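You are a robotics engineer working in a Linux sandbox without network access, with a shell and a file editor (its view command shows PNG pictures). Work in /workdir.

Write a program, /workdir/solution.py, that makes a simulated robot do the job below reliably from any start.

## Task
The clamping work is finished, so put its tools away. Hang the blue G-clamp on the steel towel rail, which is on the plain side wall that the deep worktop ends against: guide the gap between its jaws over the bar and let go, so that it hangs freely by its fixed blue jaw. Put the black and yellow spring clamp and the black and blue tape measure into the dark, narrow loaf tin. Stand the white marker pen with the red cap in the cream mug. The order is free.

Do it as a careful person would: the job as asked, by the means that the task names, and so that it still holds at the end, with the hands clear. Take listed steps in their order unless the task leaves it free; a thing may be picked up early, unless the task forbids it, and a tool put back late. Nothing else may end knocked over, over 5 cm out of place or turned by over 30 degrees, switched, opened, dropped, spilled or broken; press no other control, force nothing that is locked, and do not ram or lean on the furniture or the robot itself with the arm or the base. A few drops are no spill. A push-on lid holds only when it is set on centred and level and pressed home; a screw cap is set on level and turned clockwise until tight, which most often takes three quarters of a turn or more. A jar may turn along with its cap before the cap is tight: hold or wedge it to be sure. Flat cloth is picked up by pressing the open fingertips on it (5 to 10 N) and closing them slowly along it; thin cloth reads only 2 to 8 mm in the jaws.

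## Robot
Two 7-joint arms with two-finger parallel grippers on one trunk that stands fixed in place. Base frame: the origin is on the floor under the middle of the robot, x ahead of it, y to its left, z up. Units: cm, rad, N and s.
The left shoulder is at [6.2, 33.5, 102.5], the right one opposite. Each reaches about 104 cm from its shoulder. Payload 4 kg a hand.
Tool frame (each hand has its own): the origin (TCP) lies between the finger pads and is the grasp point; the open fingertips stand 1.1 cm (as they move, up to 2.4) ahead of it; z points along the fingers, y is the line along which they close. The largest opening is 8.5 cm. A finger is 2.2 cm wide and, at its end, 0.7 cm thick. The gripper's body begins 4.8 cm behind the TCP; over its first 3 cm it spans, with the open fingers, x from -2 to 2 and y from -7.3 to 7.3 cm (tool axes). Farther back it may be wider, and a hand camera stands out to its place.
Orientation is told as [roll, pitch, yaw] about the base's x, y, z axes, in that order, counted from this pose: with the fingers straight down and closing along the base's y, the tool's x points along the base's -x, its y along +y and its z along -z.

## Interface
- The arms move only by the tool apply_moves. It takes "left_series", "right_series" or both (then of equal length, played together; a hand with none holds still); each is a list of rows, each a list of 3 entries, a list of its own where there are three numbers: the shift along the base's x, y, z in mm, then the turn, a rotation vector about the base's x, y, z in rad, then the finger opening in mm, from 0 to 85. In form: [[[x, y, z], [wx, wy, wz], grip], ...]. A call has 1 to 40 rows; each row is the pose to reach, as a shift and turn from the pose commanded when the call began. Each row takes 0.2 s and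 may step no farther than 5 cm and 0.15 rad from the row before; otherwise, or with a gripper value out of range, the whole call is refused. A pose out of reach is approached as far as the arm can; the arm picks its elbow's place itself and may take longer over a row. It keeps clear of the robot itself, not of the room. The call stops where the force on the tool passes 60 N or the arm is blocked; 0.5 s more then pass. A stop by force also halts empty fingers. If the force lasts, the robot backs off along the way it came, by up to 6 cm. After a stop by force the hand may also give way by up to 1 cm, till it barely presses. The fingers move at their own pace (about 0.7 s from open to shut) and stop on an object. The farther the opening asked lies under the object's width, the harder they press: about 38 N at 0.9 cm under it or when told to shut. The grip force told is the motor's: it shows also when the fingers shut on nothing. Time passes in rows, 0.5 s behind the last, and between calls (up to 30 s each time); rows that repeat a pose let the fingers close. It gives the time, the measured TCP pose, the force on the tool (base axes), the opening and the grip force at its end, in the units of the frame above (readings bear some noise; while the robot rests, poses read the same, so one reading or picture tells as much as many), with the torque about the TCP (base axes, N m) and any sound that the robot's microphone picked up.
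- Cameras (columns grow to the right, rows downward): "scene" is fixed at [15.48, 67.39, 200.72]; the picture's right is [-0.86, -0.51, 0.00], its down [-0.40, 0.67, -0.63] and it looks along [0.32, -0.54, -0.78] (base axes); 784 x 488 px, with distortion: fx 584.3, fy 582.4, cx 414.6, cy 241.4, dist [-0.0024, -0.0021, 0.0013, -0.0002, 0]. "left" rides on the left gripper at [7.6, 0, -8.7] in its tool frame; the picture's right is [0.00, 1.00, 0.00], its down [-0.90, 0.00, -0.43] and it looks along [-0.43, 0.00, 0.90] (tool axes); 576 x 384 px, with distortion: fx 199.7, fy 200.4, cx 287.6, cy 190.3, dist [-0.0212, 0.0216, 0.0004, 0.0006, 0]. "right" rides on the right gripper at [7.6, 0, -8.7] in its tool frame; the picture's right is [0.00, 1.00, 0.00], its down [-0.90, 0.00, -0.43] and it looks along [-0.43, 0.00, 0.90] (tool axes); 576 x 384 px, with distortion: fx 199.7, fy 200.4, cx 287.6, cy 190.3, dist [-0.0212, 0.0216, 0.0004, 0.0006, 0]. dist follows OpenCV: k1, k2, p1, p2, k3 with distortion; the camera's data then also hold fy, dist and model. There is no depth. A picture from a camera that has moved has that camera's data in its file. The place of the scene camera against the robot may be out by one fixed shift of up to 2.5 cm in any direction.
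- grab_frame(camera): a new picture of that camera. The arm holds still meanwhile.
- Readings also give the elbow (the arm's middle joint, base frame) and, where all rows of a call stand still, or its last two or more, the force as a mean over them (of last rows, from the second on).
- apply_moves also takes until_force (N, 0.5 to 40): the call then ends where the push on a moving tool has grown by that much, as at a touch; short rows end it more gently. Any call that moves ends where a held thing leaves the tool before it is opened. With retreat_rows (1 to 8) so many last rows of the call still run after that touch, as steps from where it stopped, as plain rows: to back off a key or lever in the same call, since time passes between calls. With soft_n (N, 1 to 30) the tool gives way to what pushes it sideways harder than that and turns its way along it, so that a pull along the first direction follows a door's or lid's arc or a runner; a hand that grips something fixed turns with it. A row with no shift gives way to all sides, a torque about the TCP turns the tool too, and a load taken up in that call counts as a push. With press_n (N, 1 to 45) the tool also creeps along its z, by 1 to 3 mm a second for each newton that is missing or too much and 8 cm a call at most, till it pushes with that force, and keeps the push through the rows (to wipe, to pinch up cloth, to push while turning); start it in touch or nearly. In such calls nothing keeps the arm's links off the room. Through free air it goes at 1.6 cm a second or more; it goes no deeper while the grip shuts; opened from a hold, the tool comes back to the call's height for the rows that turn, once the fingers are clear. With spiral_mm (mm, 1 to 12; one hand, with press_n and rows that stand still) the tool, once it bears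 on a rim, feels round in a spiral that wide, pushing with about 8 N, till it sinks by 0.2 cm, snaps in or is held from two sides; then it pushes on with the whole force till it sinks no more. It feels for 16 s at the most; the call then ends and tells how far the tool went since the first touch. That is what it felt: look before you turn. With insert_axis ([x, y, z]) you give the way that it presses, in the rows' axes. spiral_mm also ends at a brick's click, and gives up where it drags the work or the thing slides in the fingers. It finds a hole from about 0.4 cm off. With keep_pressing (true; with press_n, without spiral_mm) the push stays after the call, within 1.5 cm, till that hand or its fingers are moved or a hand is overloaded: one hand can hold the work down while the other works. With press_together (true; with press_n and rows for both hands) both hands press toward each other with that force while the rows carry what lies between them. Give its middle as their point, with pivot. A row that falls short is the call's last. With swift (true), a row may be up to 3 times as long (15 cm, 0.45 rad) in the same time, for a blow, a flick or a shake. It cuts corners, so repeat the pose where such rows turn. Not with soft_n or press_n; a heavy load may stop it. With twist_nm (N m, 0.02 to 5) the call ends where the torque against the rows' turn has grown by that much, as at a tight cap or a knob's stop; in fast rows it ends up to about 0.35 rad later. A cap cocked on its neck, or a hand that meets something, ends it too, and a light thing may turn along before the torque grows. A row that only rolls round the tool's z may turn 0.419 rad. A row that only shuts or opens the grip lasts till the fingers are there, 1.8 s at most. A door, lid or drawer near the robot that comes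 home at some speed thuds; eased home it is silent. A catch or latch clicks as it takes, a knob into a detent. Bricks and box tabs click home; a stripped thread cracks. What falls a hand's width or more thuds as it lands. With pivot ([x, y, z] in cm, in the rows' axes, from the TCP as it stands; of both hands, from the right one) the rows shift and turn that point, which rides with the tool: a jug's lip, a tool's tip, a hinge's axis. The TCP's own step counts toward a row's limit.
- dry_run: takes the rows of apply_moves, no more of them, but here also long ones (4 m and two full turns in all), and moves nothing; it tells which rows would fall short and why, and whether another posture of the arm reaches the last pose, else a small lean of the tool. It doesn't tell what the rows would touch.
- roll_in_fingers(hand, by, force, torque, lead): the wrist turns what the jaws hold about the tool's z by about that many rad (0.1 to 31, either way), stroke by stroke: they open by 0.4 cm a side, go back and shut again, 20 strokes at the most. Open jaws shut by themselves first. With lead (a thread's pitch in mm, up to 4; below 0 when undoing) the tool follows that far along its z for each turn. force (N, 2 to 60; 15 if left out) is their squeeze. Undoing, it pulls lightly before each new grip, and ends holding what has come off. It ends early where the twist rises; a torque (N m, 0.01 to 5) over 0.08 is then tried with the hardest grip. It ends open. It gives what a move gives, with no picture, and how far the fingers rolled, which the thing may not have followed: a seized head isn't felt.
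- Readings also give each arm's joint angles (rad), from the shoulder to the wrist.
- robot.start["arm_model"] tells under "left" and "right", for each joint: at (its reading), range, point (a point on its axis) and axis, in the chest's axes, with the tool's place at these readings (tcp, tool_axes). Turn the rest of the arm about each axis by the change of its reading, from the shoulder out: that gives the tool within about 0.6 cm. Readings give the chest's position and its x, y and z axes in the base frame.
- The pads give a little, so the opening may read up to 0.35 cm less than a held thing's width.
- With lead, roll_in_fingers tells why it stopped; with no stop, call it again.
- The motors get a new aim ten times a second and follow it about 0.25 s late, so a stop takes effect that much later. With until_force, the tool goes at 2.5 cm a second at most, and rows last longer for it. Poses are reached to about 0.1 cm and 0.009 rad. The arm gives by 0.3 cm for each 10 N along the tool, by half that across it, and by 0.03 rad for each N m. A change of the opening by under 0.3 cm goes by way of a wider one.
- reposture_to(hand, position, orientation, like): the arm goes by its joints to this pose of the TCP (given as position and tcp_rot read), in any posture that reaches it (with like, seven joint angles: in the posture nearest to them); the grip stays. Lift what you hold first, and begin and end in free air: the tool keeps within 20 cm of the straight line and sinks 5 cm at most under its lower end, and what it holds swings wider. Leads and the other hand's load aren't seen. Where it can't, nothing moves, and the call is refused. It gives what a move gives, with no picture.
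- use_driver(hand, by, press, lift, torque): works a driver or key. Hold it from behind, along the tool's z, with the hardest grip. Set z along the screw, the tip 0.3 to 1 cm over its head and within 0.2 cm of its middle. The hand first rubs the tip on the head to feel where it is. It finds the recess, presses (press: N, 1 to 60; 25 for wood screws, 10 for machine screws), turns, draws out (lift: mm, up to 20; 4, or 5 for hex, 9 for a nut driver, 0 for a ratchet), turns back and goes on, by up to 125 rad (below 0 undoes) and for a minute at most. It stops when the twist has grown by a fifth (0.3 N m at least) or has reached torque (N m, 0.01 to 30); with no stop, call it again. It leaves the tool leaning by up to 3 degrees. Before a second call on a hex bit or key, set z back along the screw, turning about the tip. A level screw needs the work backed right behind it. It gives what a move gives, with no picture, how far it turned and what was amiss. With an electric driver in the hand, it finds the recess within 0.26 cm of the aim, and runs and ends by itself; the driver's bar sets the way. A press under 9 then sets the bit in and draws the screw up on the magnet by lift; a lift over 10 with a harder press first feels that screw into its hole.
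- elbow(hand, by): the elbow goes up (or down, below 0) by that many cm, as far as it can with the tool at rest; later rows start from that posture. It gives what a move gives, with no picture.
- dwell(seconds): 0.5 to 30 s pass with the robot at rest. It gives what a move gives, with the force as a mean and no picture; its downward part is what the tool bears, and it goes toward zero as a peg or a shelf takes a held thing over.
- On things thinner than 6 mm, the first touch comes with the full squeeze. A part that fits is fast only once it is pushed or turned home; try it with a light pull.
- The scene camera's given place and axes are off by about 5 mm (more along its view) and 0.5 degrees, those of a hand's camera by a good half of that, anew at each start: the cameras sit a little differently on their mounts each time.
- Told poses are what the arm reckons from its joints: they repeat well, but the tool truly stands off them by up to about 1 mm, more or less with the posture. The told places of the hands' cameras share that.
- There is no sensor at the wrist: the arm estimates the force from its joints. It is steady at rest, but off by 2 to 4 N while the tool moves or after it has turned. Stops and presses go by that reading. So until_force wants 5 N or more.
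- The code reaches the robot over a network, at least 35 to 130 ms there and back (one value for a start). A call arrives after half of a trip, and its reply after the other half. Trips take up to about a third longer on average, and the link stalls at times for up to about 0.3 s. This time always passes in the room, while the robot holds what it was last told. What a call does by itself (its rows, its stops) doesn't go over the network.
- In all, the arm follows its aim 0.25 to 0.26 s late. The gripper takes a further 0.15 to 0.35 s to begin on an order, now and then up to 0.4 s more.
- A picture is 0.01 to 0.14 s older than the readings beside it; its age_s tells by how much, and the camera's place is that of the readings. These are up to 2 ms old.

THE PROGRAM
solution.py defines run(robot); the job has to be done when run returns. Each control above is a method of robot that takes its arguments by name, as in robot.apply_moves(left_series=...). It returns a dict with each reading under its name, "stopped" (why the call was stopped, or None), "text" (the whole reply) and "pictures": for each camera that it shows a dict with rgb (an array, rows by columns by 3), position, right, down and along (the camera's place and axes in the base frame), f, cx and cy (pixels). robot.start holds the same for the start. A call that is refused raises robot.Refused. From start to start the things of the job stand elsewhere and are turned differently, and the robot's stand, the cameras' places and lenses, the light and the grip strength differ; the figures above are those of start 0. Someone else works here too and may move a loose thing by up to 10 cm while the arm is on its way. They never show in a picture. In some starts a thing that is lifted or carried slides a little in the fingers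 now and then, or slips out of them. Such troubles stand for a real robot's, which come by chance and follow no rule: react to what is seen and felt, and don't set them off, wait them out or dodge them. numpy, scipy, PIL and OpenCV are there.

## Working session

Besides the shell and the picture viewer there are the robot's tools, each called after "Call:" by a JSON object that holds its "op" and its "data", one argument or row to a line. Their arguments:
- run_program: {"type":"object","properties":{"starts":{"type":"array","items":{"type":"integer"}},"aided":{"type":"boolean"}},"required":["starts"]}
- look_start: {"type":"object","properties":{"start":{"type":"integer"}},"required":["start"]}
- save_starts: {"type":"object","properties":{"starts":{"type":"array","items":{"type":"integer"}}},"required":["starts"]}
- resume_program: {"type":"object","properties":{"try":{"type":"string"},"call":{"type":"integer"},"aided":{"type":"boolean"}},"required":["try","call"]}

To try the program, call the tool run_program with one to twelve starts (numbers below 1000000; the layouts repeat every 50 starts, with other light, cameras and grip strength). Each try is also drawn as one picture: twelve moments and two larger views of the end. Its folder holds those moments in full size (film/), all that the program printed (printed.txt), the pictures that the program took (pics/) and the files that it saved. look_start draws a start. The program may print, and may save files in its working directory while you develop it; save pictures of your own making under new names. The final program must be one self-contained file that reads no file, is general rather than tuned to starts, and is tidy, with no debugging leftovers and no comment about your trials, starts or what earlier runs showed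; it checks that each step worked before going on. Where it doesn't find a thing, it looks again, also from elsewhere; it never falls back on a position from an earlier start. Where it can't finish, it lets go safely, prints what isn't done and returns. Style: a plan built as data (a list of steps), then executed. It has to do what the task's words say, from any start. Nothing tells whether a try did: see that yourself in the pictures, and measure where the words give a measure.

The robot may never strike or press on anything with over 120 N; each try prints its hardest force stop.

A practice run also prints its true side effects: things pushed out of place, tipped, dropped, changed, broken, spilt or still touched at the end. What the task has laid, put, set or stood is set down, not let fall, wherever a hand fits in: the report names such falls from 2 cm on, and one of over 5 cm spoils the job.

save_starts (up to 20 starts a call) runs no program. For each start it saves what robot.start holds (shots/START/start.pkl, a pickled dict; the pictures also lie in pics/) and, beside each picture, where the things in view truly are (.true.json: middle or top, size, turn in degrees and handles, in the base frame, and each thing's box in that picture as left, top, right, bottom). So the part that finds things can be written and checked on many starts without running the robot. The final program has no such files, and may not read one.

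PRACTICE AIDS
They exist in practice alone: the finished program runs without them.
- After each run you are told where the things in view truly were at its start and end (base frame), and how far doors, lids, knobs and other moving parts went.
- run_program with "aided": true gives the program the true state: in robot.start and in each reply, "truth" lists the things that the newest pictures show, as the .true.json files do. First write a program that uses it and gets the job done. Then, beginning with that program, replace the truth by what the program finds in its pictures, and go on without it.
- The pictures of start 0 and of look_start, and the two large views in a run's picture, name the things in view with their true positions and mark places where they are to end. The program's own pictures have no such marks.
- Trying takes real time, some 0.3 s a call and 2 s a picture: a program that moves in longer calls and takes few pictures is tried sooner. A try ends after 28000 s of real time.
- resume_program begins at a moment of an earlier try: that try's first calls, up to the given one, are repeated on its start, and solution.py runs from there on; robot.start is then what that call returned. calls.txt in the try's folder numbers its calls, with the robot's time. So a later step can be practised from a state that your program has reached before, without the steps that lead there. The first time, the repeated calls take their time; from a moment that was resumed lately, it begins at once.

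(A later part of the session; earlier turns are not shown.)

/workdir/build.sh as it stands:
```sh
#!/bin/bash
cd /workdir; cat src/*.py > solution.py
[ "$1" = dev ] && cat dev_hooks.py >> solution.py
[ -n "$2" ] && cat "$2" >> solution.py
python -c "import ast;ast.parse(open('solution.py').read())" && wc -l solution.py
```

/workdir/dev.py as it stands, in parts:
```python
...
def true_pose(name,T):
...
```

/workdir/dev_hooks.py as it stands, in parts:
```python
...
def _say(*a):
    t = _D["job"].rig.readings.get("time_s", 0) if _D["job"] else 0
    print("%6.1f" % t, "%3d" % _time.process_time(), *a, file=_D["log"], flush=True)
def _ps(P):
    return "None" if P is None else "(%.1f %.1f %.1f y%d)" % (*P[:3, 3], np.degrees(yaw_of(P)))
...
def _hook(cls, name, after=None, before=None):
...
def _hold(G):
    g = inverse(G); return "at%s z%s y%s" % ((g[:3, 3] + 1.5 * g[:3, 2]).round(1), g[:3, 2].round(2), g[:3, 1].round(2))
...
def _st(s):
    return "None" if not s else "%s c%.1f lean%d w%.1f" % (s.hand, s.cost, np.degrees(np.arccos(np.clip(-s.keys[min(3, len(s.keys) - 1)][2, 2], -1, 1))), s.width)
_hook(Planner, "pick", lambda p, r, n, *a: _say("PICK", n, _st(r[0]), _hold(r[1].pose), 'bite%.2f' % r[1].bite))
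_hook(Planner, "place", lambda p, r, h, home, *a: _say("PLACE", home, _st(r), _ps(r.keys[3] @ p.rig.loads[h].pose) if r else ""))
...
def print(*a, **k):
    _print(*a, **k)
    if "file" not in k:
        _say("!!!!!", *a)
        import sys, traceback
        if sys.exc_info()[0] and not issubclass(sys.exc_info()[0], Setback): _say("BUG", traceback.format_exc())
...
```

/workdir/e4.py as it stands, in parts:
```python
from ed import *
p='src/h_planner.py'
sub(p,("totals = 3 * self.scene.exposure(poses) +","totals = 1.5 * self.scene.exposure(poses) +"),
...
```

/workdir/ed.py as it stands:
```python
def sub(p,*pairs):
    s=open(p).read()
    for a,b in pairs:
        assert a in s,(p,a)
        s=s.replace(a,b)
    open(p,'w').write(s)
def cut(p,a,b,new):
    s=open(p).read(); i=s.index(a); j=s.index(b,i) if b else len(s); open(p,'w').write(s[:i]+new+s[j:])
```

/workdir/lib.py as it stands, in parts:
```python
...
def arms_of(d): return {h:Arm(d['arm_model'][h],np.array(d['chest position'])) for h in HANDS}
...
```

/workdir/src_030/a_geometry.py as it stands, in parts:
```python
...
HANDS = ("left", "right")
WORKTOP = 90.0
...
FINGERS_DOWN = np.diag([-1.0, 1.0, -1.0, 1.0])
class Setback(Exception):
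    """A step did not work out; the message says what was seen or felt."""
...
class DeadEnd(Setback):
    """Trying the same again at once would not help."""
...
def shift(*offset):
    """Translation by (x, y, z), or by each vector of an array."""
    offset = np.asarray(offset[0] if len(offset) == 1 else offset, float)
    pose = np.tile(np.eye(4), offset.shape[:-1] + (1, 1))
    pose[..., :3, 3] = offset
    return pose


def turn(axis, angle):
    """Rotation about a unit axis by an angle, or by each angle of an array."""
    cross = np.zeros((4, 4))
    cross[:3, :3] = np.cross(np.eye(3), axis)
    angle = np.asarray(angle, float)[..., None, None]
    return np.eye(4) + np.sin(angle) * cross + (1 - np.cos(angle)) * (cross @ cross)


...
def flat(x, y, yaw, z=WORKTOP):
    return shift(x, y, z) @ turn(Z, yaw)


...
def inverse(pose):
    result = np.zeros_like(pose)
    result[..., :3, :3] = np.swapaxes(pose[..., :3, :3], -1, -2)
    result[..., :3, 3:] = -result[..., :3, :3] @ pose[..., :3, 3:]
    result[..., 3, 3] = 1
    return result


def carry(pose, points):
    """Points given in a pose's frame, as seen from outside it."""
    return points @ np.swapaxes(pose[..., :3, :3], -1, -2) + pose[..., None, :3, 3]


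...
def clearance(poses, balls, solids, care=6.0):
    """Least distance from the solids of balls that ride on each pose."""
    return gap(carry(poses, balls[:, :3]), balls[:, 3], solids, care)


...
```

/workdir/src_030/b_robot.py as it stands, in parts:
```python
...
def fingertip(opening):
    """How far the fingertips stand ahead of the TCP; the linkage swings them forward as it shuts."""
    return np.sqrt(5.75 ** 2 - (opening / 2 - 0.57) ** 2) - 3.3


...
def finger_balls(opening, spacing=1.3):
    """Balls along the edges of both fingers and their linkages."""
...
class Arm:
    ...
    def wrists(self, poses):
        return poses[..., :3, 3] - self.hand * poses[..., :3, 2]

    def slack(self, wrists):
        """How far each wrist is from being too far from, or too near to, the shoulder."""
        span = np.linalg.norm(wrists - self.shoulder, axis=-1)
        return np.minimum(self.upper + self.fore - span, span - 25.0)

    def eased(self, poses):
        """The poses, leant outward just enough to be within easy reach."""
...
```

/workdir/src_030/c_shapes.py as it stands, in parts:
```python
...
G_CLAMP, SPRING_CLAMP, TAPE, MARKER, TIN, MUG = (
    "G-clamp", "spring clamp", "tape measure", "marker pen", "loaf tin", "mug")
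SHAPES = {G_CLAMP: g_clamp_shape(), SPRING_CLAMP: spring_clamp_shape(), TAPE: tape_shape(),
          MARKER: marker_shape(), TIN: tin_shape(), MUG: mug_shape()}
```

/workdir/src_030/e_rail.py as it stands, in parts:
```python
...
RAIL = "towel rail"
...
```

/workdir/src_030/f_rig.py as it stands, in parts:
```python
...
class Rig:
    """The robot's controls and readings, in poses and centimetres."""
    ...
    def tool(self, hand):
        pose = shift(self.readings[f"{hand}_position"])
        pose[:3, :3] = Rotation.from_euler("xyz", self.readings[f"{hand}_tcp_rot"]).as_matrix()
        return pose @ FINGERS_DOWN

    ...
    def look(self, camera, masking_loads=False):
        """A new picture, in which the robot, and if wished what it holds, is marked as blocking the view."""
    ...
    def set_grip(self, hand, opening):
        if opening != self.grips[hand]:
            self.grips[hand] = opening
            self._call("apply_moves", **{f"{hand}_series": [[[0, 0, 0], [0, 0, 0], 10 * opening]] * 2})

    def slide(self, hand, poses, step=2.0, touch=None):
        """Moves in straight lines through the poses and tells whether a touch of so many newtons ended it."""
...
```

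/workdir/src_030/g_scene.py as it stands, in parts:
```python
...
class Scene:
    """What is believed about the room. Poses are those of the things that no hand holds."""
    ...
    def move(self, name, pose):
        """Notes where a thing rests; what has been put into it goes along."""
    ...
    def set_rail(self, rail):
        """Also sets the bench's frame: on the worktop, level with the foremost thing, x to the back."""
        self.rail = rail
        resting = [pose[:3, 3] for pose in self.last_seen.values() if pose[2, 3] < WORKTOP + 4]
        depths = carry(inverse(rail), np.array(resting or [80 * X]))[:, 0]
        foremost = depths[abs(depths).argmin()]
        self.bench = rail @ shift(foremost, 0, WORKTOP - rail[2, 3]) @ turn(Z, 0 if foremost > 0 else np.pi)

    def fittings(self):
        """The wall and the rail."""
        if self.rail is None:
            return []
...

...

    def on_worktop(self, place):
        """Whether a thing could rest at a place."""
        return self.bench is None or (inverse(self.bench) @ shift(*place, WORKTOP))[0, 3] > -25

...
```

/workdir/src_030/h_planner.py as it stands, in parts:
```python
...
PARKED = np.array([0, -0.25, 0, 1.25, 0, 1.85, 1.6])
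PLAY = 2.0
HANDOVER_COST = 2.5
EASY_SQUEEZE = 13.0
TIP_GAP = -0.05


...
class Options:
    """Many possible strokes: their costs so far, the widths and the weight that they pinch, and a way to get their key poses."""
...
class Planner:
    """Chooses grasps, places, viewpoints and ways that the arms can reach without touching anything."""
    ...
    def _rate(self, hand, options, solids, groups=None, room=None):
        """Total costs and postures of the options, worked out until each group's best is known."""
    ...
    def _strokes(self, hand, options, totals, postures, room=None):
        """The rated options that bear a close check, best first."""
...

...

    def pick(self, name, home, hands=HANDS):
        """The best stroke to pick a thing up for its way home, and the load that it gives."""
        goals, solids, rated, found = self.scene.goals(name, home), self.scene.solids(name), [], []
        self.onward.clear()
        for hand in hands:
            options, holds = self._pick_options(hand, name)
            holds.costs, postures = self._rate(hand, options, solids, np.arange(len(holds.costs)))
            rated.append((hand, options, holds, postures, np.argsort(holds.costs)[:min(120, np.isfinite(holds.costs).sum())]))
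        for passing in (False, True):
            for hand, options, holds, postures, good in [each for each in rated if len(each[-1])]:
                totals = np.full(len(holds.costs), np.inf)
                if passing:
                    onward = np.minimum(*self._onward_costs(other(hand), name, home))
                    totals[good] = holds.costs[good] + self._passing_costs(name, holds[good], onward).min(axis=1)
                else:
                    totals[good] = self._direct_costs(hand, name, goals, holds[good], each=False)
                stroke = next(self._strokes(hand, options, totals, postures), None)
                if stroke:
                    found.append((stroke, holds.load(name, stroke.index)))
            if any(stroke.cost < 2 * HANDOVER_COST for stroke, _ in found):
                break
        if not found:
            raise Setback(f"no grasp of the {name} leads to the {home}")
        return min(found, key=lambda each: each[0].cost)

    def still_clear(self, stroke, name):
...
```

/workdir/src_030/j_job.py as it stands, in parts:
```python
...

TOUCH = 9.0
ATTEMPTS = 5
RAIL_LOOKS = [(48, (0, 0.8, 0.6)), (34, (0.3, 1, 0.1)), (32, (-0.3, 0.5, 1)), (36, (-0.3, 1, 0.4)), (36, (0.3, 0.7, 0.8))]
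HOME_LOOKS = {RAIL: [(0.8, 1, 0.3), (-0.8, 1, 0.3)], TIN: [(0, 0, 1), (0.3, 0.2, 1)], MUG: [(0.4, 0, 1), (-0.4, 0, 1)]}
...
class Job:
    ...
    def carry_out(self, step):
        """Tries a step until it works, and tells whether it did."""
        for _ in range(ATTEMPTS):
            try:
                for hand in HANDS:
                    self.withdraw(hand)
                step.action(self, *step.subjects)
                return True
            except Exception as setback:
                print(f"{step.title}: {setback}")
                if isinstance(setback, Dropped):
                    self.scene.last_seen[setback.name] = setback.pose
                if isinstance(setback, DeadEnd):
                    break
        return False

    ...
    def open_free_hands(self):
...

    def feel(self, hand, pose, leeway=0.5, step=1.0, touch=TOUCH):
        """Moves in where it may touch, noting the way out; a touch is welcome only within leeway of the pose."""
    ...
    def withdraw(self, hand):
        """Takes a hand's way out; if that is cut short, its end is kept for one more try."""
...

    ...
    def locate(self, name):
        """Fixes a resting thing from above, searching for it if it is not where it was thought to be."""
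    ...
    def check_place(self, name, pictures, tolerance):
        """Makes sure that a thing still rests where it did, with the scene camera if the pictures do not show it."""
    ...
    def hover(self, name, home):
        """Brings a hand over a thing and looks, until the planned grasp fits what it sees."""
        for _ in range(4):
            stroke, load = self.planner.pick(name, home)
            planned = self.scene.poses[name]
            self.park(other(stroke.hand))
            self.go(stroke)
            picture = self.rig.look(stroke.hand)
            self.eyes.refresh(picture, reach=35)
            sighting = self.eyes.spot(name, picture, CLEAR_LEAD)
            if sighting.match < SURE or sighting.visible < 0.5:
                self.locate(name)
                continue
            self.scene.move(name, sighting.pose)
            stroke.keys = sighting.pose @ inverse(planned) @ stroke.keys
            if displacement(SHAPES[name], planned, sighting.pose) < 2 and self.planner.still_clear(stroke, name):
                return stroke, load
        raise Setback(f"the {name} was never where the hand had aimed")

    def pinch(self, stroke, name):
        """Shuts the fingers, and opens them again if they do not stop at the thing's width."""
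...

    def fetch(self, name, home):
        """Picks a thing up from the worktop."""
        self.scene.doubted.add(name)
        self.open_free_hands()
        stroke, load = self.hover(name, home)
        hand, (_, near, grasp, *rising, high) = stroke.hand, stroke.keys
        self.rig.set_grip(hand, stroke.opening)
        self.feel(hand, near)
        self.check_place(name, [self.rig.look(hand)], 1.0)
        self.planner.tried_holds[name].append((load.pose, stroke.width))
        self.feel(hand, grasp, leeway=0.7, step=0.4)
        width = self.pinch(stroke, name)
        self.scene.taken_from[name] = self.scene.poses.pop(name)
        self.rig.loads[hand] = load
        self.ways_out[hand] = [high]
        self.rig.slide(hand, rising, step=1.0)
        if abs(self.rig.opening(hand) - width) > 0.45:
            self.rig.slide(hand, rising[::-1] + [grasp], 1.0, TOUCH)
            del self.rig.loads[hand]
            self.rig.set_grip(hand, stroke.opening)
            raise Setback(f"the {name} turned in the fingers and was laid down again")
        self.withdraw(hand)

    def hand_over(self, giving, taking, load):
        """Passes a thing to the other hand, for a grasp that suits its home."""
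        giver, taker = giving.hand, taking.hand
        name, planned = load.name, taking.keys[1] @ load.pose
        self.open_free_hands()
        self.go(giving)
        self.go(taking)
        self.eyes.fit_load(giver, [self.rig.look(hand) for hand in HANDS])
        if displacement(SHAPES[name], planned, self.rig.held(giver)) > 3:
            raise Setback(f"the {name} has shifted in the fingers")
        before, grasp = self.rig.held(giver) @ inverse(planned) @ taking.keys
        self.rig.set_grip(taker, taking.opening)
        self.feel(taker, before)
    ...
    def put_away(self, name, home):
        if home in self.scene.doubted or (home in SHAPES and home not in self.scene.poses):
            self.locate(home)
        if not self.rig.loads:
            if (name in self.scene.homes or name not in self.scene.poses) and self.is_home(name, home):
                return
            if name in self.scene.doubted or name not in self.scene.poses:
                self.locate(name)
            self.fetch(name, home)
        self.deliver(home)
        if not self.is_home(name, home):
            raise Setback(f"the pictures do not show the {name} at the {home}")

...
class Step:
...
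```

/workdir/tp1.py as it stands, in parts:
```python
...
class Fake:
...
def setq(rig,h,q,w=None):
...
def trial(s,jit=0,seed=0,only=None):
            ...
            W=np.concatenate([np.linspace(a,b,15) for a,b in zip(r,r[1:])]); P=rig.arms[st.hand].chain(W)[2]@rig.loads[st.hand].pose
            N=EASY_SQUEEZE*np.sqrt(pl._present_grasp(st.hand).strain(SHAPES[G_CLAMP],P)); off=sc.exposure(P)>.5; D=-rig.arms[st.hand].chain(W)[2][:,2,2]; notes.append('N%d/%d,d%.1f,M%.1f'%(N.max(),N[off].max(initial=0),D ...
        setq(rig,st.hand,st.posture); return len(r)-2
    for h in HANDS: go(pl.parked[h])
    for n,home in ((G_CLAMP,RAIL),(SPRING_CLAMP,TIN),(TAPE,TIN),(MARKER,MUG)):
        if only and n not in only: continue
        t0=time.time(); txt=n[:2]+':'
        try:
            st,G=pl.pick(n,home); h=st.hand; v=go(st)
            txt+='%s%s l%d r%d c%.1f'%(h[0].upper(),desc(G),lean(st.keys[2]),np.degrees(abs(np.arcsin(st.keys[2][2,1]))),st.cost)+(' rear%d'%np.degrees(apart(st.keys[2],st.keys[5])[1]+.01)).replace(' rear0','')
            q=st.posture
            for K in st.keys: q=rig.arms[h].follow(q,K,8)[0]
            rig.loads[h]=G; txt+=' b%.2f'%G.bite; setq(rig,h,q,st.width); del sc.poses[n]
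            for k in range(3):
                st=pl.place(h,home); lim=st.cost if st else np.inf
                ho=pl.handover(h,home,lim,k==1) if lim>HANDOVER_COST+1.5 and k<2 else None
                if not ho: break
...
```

```bash
cd /workdir && python3 - <<'EOF'
from ed import sub
sub('src/h_planner.py',("""HANDOVER_COST = 2.5
""","""HANDOVER_COST = 2.5
DRAG_COST = 15.5
EASY_REACH = 68.0
"""),
("""        if not found:
            raise Setback(f"no grasp of the {name} leads to the {home}")
        return min(found, key=lambda each: each[0].cost)
""","""        return min(found, key=lambda each: each[0].cost, default=(None, None))

    def _drag_options(self, hand, name, count=8000):
        \"\"\"Strokes in which the shut fingers reach behind a part of a thing and draw it nearer along the worktop.\"\"\"
        pose, shape, arm, fingers = self.scene.poses[name], SHAPES[name], self.rig.arms[hand], finger_balls(0.0)
        balance = carry(pose, np.array([shape.balance]))[0]
        ranges = np.array([(-1.4, 1.4), (6, 18), (-7, 7), (-2, 2), (-0.6, 0.6), (0, 1.1), (0, 4)])
        veer, length, behind, aside, heading, lean, quarter = self.random.uniform(*ranges.T, (count, len(ranges))).T
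        line = shift(balance) @ turn(Z, np.arctan2(*(balance - arm.shoulder)[1::-1]) + veer)
        tools = line @ shift(np.c_[behind, aside, 0 * aside]) @ turn(Z, heading - veer) @ turn(Y, -lean) @ FINGERS_DOWN
        tools = tools @ turn(Z, np.floor(quarter) * np.pi / 2) @ shift(-fingertip(0.0) * Z)
        tools[:, 2, 3] += WORKTOP + 0.3 - (carry(tools, fingers[:, :3])[..., 2] - fingers[:, 3]).min(axis=1)
        pulls = shift(-length[:, None] * line[:, :3, 0])
        ends = self._remoteness(pulls @ pose)
        costs = 0.25 * np.maximum(ends - EASY_REACH, 0) + self.scene.path_costs(name, pulls)
        costs += 0.5 * abs(aside) + 0.2 * np.maximum(behind, 0) + lean ** 2
        fair = np.flatnonzero(np.isfinite(costs) & (ends < self._remoteness(pose) - 4) & (arm.slack(arm.wrists(tools)) > 1.2))
        tools, pulls, costs, direction = tools[fair], pulls[fair], costs[fair], -line[fair, :3, 0]
        room, *ahead = (clearance(shift(each * direction) @ tools, fingers, shape.solids(pose), 1.0) for each in (0, 1, 2, 3))
        costs = np.where((room > 0.3) & (np.min(ahead, axis=0) < -0.4), costs + 4 * (1 - room) ** 2, np.inf)
        way = [tools, pulls @ tools]
        keys = np.stack([arm.eased(shift(12 * Z) @ tools), shift(4 * Z) @ tools, *way, arm.eased(shift(12 * Z) @ way[1])], axis=1)
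        return Options(costs, np.full(len(costs), -PLAY), 0.0, lambda batch: keys[batch])

    def _remoteness(self, poses):
        \"\"\"How far each pose is from the nearer shoulder.\"\"\"
        return np.min([np.linalg.norm((poses[..., :3, 3] - arm.shoulder)[..., :2], axis=-1) for arm in self.rig.arms.values()], axis=0)

    def approach(self, name, home):
        \"\"\"The stroke that picks a thing up, with its load; or, if it lies too far off for a good grasp, one that drags it.\"\"\"
        stroke, load = self.pick(name, home)
        if (not stroke or stroke.cost > DRAG_COST) and self._remoteness(self.scene.poses[name]) > EASY_REACH:
            drags = []
            for hand in HANDS:
                options = self._drag_options(hand, name)
                drags += islice(self._strokes(hand, options, *self._rate(hand, options, self.scene.solids(name))), 1)
            if drags:
                return min(drags, key=lambda drag: drag.cost), None
        if not stroke:
            raise Setback(f"no grasp of the {name} leads to the {home}")
        return stroke, load
"""),
("""    def pick(self, name, home, hands=HANDS):
        \"\"\"The best stroke to pick a thing up for its way home, and the load that it gives.\"\"\"""","""    def pick(self, name, home):
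        \"\"\"The best stroke to pick a thing up for its way home, if there is one, and the load that it gives.\"\"\""""),
("        for hand in hands:\n","        for hand in HANDS:\n"))
sub('src/g_scene.py',("""    def on_worktop(self, place):""","""    def path_costs(self, name, motions):
        \"\"\"Cost of sliding a thing by each motion: it must keep off the edge, the back of the worktop and other things.\"\"\"
        pose, balls, solids = self.poses[name], SHAPES[name].balls, self.solids(name) + self.fittings()
        start, end = ((inverse(self.bench) @ each)[..., 0, 3] for each in (pose, motions @ pose))
        fair = (end > min(start, 3)) & (end < max(start, 11))
        room = np.full(len(end), -1.0)
        room[fair] = clearance(pose + np.array([0.3, 0.65, 1])[:, None, None, None] * (motions[fair] @ pose - pose), balls, solids).min(axis=0)
        return np.where(room > np.clip(clearance(pose, balls, solids), 0, 2), 0.04 * (end - 7) ** 2 + 0.1 * (6 - room) ** 2, np.inf)

    def on_worktop(self, place):"""))
sub('src/j_job.py',("self.planner.pick(name, home)","self.planner.approach(name, home)"),
("""until the planned grasp fits what it sees""","""until the planned stroke fits what it sees"""),
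("""    def fetch(self, name, home):
        \"\"\"Picks a thing up from the worktop.\"\"\"
        self.scene.doubted.add(name)
        self.open_free_hands()
        stroke, load = self.hover(name, home)
        hand, (_, near, grasp, *rising, high) = stroke.hand, stroke.keys
        self.rig.set_grip(hand, stroke.opening)
        self.feel(hand, near)
        self.check_place(name, [self.rig.look(hand)], 1.0)
        self.planner.tried_holds[name].append((load.pose, stroke.width))
        self.feel(hand, grasp, leeway=0.7, step=0.4)
        width = self.pinch(stroke, name)
""","""    def fetch(self, name, home):
        \"\"\"Picks a thing up from the worktop, after drawing it nearer if need be.\"\"\"
        for _ in range(4):
            if name in self.scene.doubted or name not in self.scene.poses:
                self.locate(name)
            self.scene.doubted.add(name)
            self.open_free_hands()
            stroke, load = self.hover(name, home)
            self.scene.doubted.add(name)
            self.rig.set_grip(stroke.hand, stroke.opening)
            self.feel(stroke.hand, stroke.keys[1])
            self.check_place(name, [self.rig.look(stroke.hand)], 1.0)
            if load:
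                return self.lift(stroke, load)
            self.drag(stroke, name)
        raise DeadEnd(f"the {name} could not be drawn within easy reach")

    def drag(self, stroke, name):
        \"\"\"Hooks a thing with the shut fingers and draws it along the worktop.\"\"\"
        hand, (_, _, hooked, drawn, high) = stroke.hand, stroke.keys
        self.feel(hand, hooked, leeway=0.7, step=0.4)
        self.ways_out[hand] = [high]
        self.rig.slide(hand, [drawn], 1.0, DRAG_FORCE)
        self.scene.taken_from[name] = self.scene.poses[name]
        self.scene.move(name, self.rig.tool(hand) @ inverse(hooked) @ self.scene.poses[name])
        self.ways_out[hand] = [shift(4 * Z) @ self.rig.tool(hand), high]
        self.withdraw(hand)

    def lift(self, stroke, load):
        \"\"\"Pinches a thing and raises it; it is laid down again if it turns in the fingers.\"\"\"
        name, hand, (_, _, grasp, *rising, high) = load.name, stroke.hand, stroke.keys
        self.planner.tried_holds[name].append((load.pose, stroke.width))
        self.feel(hand, grasp, leeway=0.7, step=0.4)
        width = self.pinch(stroke, name)
"""),
("""            if name in self.scene.doubted or name not in self.scene.poses:
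                self.locate(name)
            self.fetch(name, home)""","""            self.fetch(name, home)"""),
("TOUCH = 9.0\n","TOUCH = 9.0\nDRAG_FORCE = 22.0\n"))
EOF
grep -n "doubted" src/*.py
```

```text
src/g_scene.py:30:        self.doubted = {RAIL}
src/i_eyes.py:62:                    self.scene.doubted.discard(name)
src/i_eyes.py:67:                    self.scene.doubted.add(name)
src/j_job.py:129:                self.scene.doubted.discard(RAIL)
src/j_job.py:168:            self.scene.doubted.add(name)
src/j_job.py:173:        self.scene.doubted |= set(SEEK_ORDER)
src/j_job.py:175:            if name in self.scene.doubted:
src/j_job.py:178:                      if each in self.scene.poses and each not in self.scene.doubted]
src/j_job.py:215:            if name in self.scene.doubted or name not in self.scene.poses:
src/j_job.py:217:            self.scene.doubted.add(name)
src/j_job.py:220:            self.scene.doubted.add(name)
src/j_job.py:332:        self.scene.doubted.add(home)
src/j_job.py:340:        self.scene.doubted.discard(home)
src/j_job.py:366:        if home in self.scene.doubted or (home in SHAPES and home not in self.scene.poses):
```

```bash
cd /workdir && python3 - <<'EOF'
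from ed import sub
sub('src/j_job.py',("""            stroke, load = self.hover(name, home)
            self.scene.doubted.add(name)
""","""            stroke, load = self.hover(name, home)
"""),
("""        hand, (_, _, hooked, drawn, high) = stroke.hand, stroke.keys
""","""        hand, (_, _, hooked, drawn, high) = stroke.hand, stroke.keys
        self.scene.doubted.add(name)
"""))
sub('src/h_planner.py',("""        if (not stroke or stroke.cost > DRAG_COST) and self._remoteness(self.scene.poses[name]) > EASY_REACH:
""","""        remote = self.scene.bench is not None and self._remoteness(self.scene.poses[name]) > EASY_REACH
        if remote and (not stroke or stroke.cost > DRAG_COST):
"""))
sub('tp1.py',("st,G=pl.pick(n,home); h=st.hand","st,G=pl.approach(n,home)\n            while G is None: txt+='DRAG '; sc.poses[n]=st.keys[3]@inverse(st.keys[2])@sc.poses[n]; st,G=pl.approach(n,home)\n            h=st.hand"))
EOF
cat > tdrag.py <<'EOF'
from tp1 import *
def best_drag(pl,name):
    drags=[]
    for hand in HANDS:
        o=pl._drag_options(hand,name); t,p=pl._rate(hand,o,pl.scene.solids(name))
        drags+=islice(pl._strokes(hand,o,t,p),1); print('   ',hand,np.isfinite(o.costs).sum(),np.isfinite(t).sum(),end='')
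    return min(drags,key=lambda d:d.cost,default=None)
name=[n for n in SHAPES if n[:2]==os.environ.get('ONLY','G-')][0]
for s in map(int,sys.argv[1:]):
    d,T=load(s); rng=np.random.default_rng(s)
    for k in range(6):
        rig=Rig(Fake(d)); sc=Scene()
        sc.poses={n:true_pose(n,T) for n in SHAPES if true_pose(n,T) is not None}
        sc.last_seen=dict(sc.poses); sc.set_rail(true_pose('towel rail',T)); pl=Planner(rig,sc)
        for h in HANDS: setq(rig,h,PARKED)
        G=sc.poses[G_CLAMP]; loc=inverse(sc.bench)@G
        if name!=G_CLAMP: del sc.poses[G_CLAMP]
        P=sc.bench@shift(rng.uniform(0,14),loc[1,3]-rng.uniform(0,16),0)
        sc.poses[name]=P=flat(P[0,3],P[1,3],rng.uniform(0,7))@SHAPES[name].rests[0]
        t0=time.time(); st=best_drag(pl,name)
        print(' | %d far%.0f d%.0f'%(s,pl._remoteness(P),(inverse(sc.bench)@P)[0,3]),end=' ')
        if st:
            E=st.keys[3]@inverse(st.keys[2])@P; tip=(inverse(P)@st.keys[2]@shift(0,0,fingertip(0)))[:3,3]
            print(st.hand,'c%.1f lean%d'%(st.cost,lean(st.keys[2])),'tip',tip.round(1),'pull',(inverse(P)@E)[:2,3].round(0),'-> far%.0f d%.0f'%(pl._remoteness(E),(inverse(sc.bench)@E)[0,3]),'%.1fs'%(time.time()-t0))
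        else: print('NONE')
EOF
python3 tdrag.py 1 5 2 13 31
```

```text
    left 3 1    right 3 1 | 1 far94 d7 right c6.7 lean50 tip [ 0.5 -0.5  0. ] pull [ 2. 14.] -> far82 d6 0.3s
    left 14 12    right 7 4 | 1 far89 d13 left c6.5 lean30 tip [ 3.5  0.6 -0.3] pull [7. 1.] -> far82 d9 0.4s
    left 21 13    right 9 5 | 1 far89 d12 left c5.9 lean39 tip [0.3 0.8 0. ] pull [ 6. -9.] -> far79 d7 0.5s
    left 8 5    right 20 14 | 1 far86 d0 right c5.4 lean36 tip [-0.1  0.6 -0.3] pull [  0. -17.] -> far75 d3 0.3s
    left 5 3    right 5 3 | 1 far90 d5 left c6.6 lean42 tip [ 4.7 -0.6 -0.1] pull [10. -3.] -> far86 d10 0.2s
    left 0 0    right 0 0 | 1 far83 d6 NONE
    left 31 23    right 48 35 | 5 far90 d11 right c4.5 lean44 tip [0.8 0.1 0. ] pull [ 10. -13.] -> far74 d5 0.5s
    left 40 35    right 16 14 | 5 far76 d4 left c2.4 lean8 tip [ 5.2 -2.3 -0.8] pull [ 7. -3.] -> far69 d5 0.4s
    left 70 59    right 41 33 | 5 far77 d6 left c2.1 lean30 tip [ 0.6  0.3 -0.4] pull [-3.  7.] -> far70 d6 0.5s
    left 37 24    right 9 4 | 5 far89 d14 left c4.7 lean37 tip [ 0.7 -0.1 -0.1] pull [ 3. 12.] -> far77 d6 0.5s
    left 6 6    right 31 28 | 5 far87 d6 right c4.9 lean44 tip [1.8 0.9 0.1] pull [-10.  12.] -> far77 d8 0.3s
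    left 64 54    right 58 47 | 5 far84 d12 left c2.7 lean29 tip [ 4.4 -0.2 -0.4] pull [13. -6.] -> far71 d3 0.5s
    left 0 0    right 0 0 | 2 far73 d4 NONE
    left 0 0    right 0 0 | 2 far71 d1 NONE
    left 0 0    right 0 0 | 2 far72 d3 NONE
    left 0 0    right 26 22 | 2 far79 d9 right c3.9 lean29 tip [ 1.9  0.4 -0.2] pull [-1.  6.] -> far73 d3 0.2s
    left 0 0    right 0 0 | 2 far76 d6 NONE
    left 0 0    right 26 23 | 2 far79 d9 right c3.9 lean28 tip [-0.   0.8 -0.1] pull [-14.  -3.] -> far74 d5 0.2s
    left 1 0    right 3 0 | 13 far96 d12 NONE
    left 24 18    right 26 23 | 13 far83 d4 left c4.0 lean32 tip [ 0.7  0.2 -0.4] pull [-3. 10.] -> far75 d5 0.3s
    left 23 16    right 21 18 | 13 far85 d9 left c4.6 lean46 tip [0.9 0.2 0.1] pull [-5.  6.] -> far78 d8 0.3s
    left 10 3    right 6 4 | 13 far91 d14 left c5.6 lean45 tip [1.7 0.8 0.1] pull [-11.  -5.] -> far79 d6 0.4s
    left 8 5    right 12 10 | 13 far83 d1 left c6.0 lean45 tip [2.4 1.2 0.2] pull [-12.   9.] -> far78 d7 0.2s
    left 7 5    right 22 16 | 13 far88 d6 right c5.8 lean43 tip [1.6 0.5 0.1] pull [ 2. 12.] -> far81 d8 0.3s
    left 22 13    right 8 5 | 31 far87 d13 left c4.8 lean39 tip [0.8 1.2 0.1] pull [ -3. -10.] -> far76 d8 0.4s
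    left 5 4    right 33 22 | 31 far88 d7 right c5.9 lean44 tip [1.9 0.7 0.1] pull [-6. 15.] -> far80 d9 0.3s
    left 14 9    right 29 28 | 31 far79 d1 right c4.2 lean27 tip [ 1.2  1.1 -0.1] pull [-2. 14.] -> far71 d2 0.3s
    left 2 1    right 23 18 | 31 far85 d4 right c4.8 lean36 tip [ 2.1  0.4 -0.3] pull [-0. 17.] -> far76 d7 0.4s
    left 40 27    right 39 29 | 31 far87 d10 left c4.0 lean30 tip [ 4.   0.6 -0.3] pull [ 9. -0.] -> far79 d5 0.4s
    left 9 7    right 0 0 | 31 far81 d1 left c5.2 lean32 tip [ 4.4 -0.9 -0.5] pull [14. -3.] -> far76 d8 0.2s
```

```bash
cd /workdir && sed -i 's/def _drag_options(self, hand, name, count=8000)/def _drag_options(self, hand, name, count=40000)/' src/h_planner.py && /usr/bin/time -v python3 tdrag.py 1 13 2>&1 | grep "far\|Maxim"; ONLY=sp python3 tdrag.py 5;  ONLY=ta python3 tdrag.py 5;  ONLY=ma python3 tdrag.py 5
```

```text
    left 0 0    right 57 38 | 5 far90 d11 right c5.5 lean51 tip [-2.   5.7 -0.4] pull [  7. -15.] -> far74 d10 2.4s
    left 64 55    right 10 10 | 5 far76 d4 left c3.1 lean20 tip [-2.9  0.2 -0.7] pull [ 9. -7.] -> far68 d8 2.0s
    left 271 211    right 333 209 | 5 far77 d6 right c2.3 lean25 tip [ 1.8 -5.7 -0.5] pull [-5. 14.] -> far64 d7 2.4s
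    left 5 1    right 0 0 | 5 far89 d14 left c8.0 lean47 tip [ 1.7 -6.5 -0.1] pull [-2.  6.] -> far84 d8 2.2s
    left 19 12    right 179 135 | 5 far87 d6 right c4.4 lean44 tip [ 4.4 -4.9 -0.2] pull [-12.  13.] -> far74 d6 1.3s
    left 36 26    right 55 35 | 5 far84 d12 right c4.0 lean53 tip [-1.9  5.4 -0.4] pull [ 10. -14.] -> far68 d10 2.3s
    left 25 12    right 112 90 | 5 far90 d11 right c4.8 lean47 tip [-2.7  5.1 -2.5] pull [  7. -14.] -> far75 d9 1.8s
    left 136 122    right 114 97 | 5 far76 d4 left c2.7 lean31 tip [-4.9  4.1 -2.6] pull [ 8. -7.] -> far69 d8 1.4s
    left 77 71    right 259 210 | 5 far77 d6 right c2.4 lean34 tip [ 2.  -4.3 -2.6] pull [-4.  7.] -> far69 d6 1.5s
    left 38 13    right 28 21 | 5 far89 d14 right c6.4 lean62 tip [-3.8 -4.  -1.6] pull [ 8. 11.] -> far77 d11 1.8s
    left 10 7    right 220 173 | 5 far87 d6 right c4.7 lean42 tip [ 3.8 -4.2 -2.5] pull [-10.  12.] -> far77 d7 0.9s
    left 23 19    right 153 113 | 5 far84 d12 right c2.9 lean48 tip [-3.9  4.7 -2.5] pull [ 12. -13.] -> far68 d7 1.9s
    left 92 44    right 328 163 | 5 far90 d11 right c4.1 lean45 tip [-2.1  3.7  0.2] pull [ 10. -13.] -> far73 d5 1.4s
    left 354 215    right 24 14 | 5 far76 d4 left c2.5 lean23 tip [-1.2  3.  -0.3] pull [ 8. -7.] -> far69 d8 1.2s
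    left 681 210    right 396 215 | 5 far77 d6 right c1.9 lean38 tip [ 1.7 -3.6 -0.2] pull [-5. 11.] -> far66 d6 1.6s
    left 249 145    right 111 62 | 5 far89 d14 left c4.0 lean48 tip [-2.2 -4.1  0.2] pull [ 8. 14.] -> far73 d8 1.5s
    left 86 39    right 301 196 | 5 far87 d6 right c4.0 lean42 tip [ 3.1 -3.7 -0.1] pull [-12.  13.] -> far75 d7 0.9s
    left 273 174    right 332 186 | 5 far84 d12 right c2.7 lean47 tip [-2.6  3.3 -0.1] pull [ 11. -12.] -> far68 d7 1.9s
```

```bash
cd /workdir && python3 tdrag.py 1 13; cat mkres.py; grep -n "locate\|=====\|look" runs/030_start51/trace.txt | sed -n 1,40p
```

```text
    left 18 7    right 24 9 | 1 far94 d7 right c7.5 lean48 tip [ 0.9 -0.6  0. ] pull [ 5. 14.] -> far83 d9 1.3s
    left 87 63    right 21 10 | 1 far89 d13 left c6.0 lean35 tip [ 4.2  0.8 -0. ] pull [8. 5.] -> far81 d4 2.8s
    left 104 71    right 44 27 | 1 far89 d12 left c5.6 lean40 tip [ 5.3 -0.9 -0.4] pull [ 8. -8.] -> far79 d4 3.0s
    left 30 16    right 124 88 | 1 far86 d0 right c5.4 lean37 tip [ 0.5  0.7 -0.3] pull [  1. -16.] -> far75 d2 1.4s
    left 43 20    right 25 19 | 1 far90 d5 left c6.4 lean36 tip [ 4.3 -0.5 -0.4] pull [9. 0.] -> far85 d7 0.9s
    left 0 0    right 0 0 | 1 far83 d6 NONE
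    left 9 4    right 9 3 | 13 far96 d12 left c9.5 lean45 tip [-6.  -0.  -0.3] pull [-9. -2.] -> far89 d8 1.3s
    left 108 79    right 170 140 | 13 far83 d4 right c3.1 lean27 tip [ 0.6  0.5 -0.4] pull [-3. 11.] -> far75 d5 1.9s
    left 104 75    right 135 96 | 13 far85 d9 left c4.2 lean44 tip [0.8 0.3 0. ] pull [-9.  3.] -> far76 d4 2.3s
    left 59 32    right 31 10 | 13 far91 d14 left c5.6 lean45 tip [1.7 0.8 0.1] pull [-11.  -5.] -> far79 d6 2.5s
    left 30 21    right 59 53 | 13 far83 d1 left c5.0 lean45 tip [1.9 0.3 0.1] pull [-13.   8.] -> far78 d6 1.4s
    left 32 19    right 89 57 | 13 far88 d6 right c4.6 lean46 tip [0.6 0.6 0.1] pull [ 1. 17.] -> far76 d6 1.6s
# mkres.py RUN rec when exp.py  -> builds solution.py that resumes with the state of a record and runs experiment(job)
import sys,pickle,glob,base64,subprocess
d=sorted(glob.glob(f'runs/{sys.argv[1]}') or glob.glob(f'runs/{sys.argv[1]}*'))[-1]; recs=pickle.load(open(d+'/recs.pkl','rb')); st=recs[int(sys.argv[2])][sys.argv[3]]; start=pickle.load(open(d+'/start.pkl','rb'))
blob=base64.b64encode(pickle.dumps((start,st))).decode()
open('/tmp/res.py','w').write(open(sys.argv[4]).read()+f'''
import base64 as _b64
def _run(robot):
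    start, st = _pickle.loads(_b64.b64decode("{blob}"))
    now = dict(robot.start); robot.start = start
    job = Job(robot); rig = job.rig
    rig.readings.update(st["readings"]); rig.readings.update(now)
    job.scene.poses = dict(st["poses"]); job.scene.last_seen = dict(st["poses"]); job.scene.homes = dict(st["homes"]); rig.scene_shift = st["shift"]
    if st["rail"] is not None: job.scene.set_rail(st["rail"])
    rig.loads = {{h: Load(n, P.copy(), st.get('bites',{{}}).get(h,0.8)) for h, (n, P) in st["loads"].items()}}
    for h in HANDS: rig.grips[h] = 0.0 if h in rig.loads else WIDE_OPEN
    experiment(job)
''')
print(subprocess.run(['./build.sh','dev','/tmp/res.py'],capture_output=True,text=True))
1:   0.0   1 ===== survey the room
2:   0.0   1 look #0s [ 98.  55. 188.]
8:  18.3  11 look #1s [ 98.  55. 188.]
10:  18.3  11 ===== True
11:  18.3  11 ===== locate the towel rail
16:  22.1  12 look #2r [ 58. -26. 138.]
21:  25.3  13 look #3r [ 67. -25. 112.]
27:  31.3  14 look #4r [ 69. -49. 136.]
29:  31.3  14 ===== True
30:  31.3  14 ===== locate the things on the worktop
35:  35.3  14 look #5l [ 64.  40. 124.]
47:  41.4  16 look #6l [ 78.  14. 123.]
58:  47.6  18 look #7l [ 45.  57. 127.]
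65:  47.6  20 ===== True
66:  47.6  20 ===== hang the G-clamp on the towel rail
73:  65.7  24 look #8l [ 86.  16. 116.]
79:  72.1  25 look #9l [ 85.  15. 108.]
88:  77.8  26 look #10l [ 79.  15. 123.]
99:  81.6  28 look #11l [ 83.  10. 118.]
110:  86.1  30 look #12l [ 81.  10. 120.]
121:  89.9  32 look #13l [ 80.   7. 123.]
128:  89.9  33 ===== False
129:  89.9  33 ===== set down what is held
130:  89.9  33 ===== True
131:  89.9  33 ===== put the spring clamp into the loaf tin
134: 103.6  43 look #14l [ 72.  21. 116.]
140: 109.8  44 look #15l [ 70.  21. 108.]
147: 118.4  44 look #16l [ 73.  22. 116.]
155: 134.8  47 look #17l [ 64.  35. 117.]
156: 134.8  47 look #18r [ 45.  20. 125.]
165: 147.7  49 look #19l [ 63.  37. 105.]
166: 147.7  49 look #20r [ 45.  20. 125.]
168: 147.7  49 look #21s [ 97.  56. 188.]
176: 157.6  50 look #22l [ 62.  42. 125.]
182: 157.6  51 ===== True
183: 157.6  51 ===== put the tape measure into the loaf tin
189: 177.4  57 look #23l [ 39.  33. 114.]
197: 183.8  59 look #24l [ 37.  32. 107.]
204: 194.2  59 look #25l [ 41.  36. 114.]
213: 207.6  63 look #26l [ 52.  37. 113.]
```

```bash
cd /workdir && cat build.sh only_g.py; python3 - <<'EOF'
from ed import sub
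sub('dev_hooks.py',("""_hook(Planner, "pick", lambda p, r, n, *a: _say("PICK", n, _st(r[0]), _hold(r[1].pose), 'bite%.2f' % r[1].bite))""",
"""_hook(Planner, "pick", lambda p, r, n, *a: _say("   best grasp", n, _st(r[0])))
_hook(Planner, "approach", lambda p, r, n, *a: _say("PICK", n, _st(r[0]), _hold(r[1].pose), 'bite%.2f' % r[1].bite) if r[1] else
      _say("DRAG", n, _st(r[0]), "from", _ps(p.scene.poses[n]), "to", _ps(r[0].keys[3] @ inverse(r[0].keys[2]) @ p.scene.poses[n]), "tip", (inverse(p.scene.poses[n]) @ r[0].keys[2] @ shift(0, 0, fingertip(0)))[:3, 3].round(1)))"""))
EOF
cat > exp_d.py <<'EOF'
DRAG_COST = 0.0
def _only_drag(job):
    job.lift = lambda stroke, load: None
    job.fetch(G_CLAMP, RAIL)
PLAN = PLAN[:3] + [Step("drag", _only_drag), PLAN[-1]]
EOF
./build.sh dev exp_d.py; python3 - <<'EOF'
from lib import *
for s in range(40):
    d,T=load(s); A=arms_of(d); P=true_pose(G_CLAMP,T)
    f=min(np.linalg.norm((P[:3,3]-a.shoulder)[:2]) for a in A.values())
    if f>73: print(s,round(f),end='; ')
EOF
```

```text
#!/bin/bash
cd /workdir; cat src/*.py > solution.py
[ "$1" = dev ] && cat dev_hooks.py >> solution.py
[ -n "$2" ] && cat "$2" >> solution.py
python -c "import ast;ast.parse(open('solution.py').read())" && wc -l solution.py
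PLAN[:] = [s for s in PLAN if not s.subjects or s.subjects[0] == G_CLAMP]
2402 solution.py
0 79; 1 83; 2 78; 5 78; 13 85; 17 87; 20 87; 31 84; 33 84; 34 76; 36 74; 37 81; 
```

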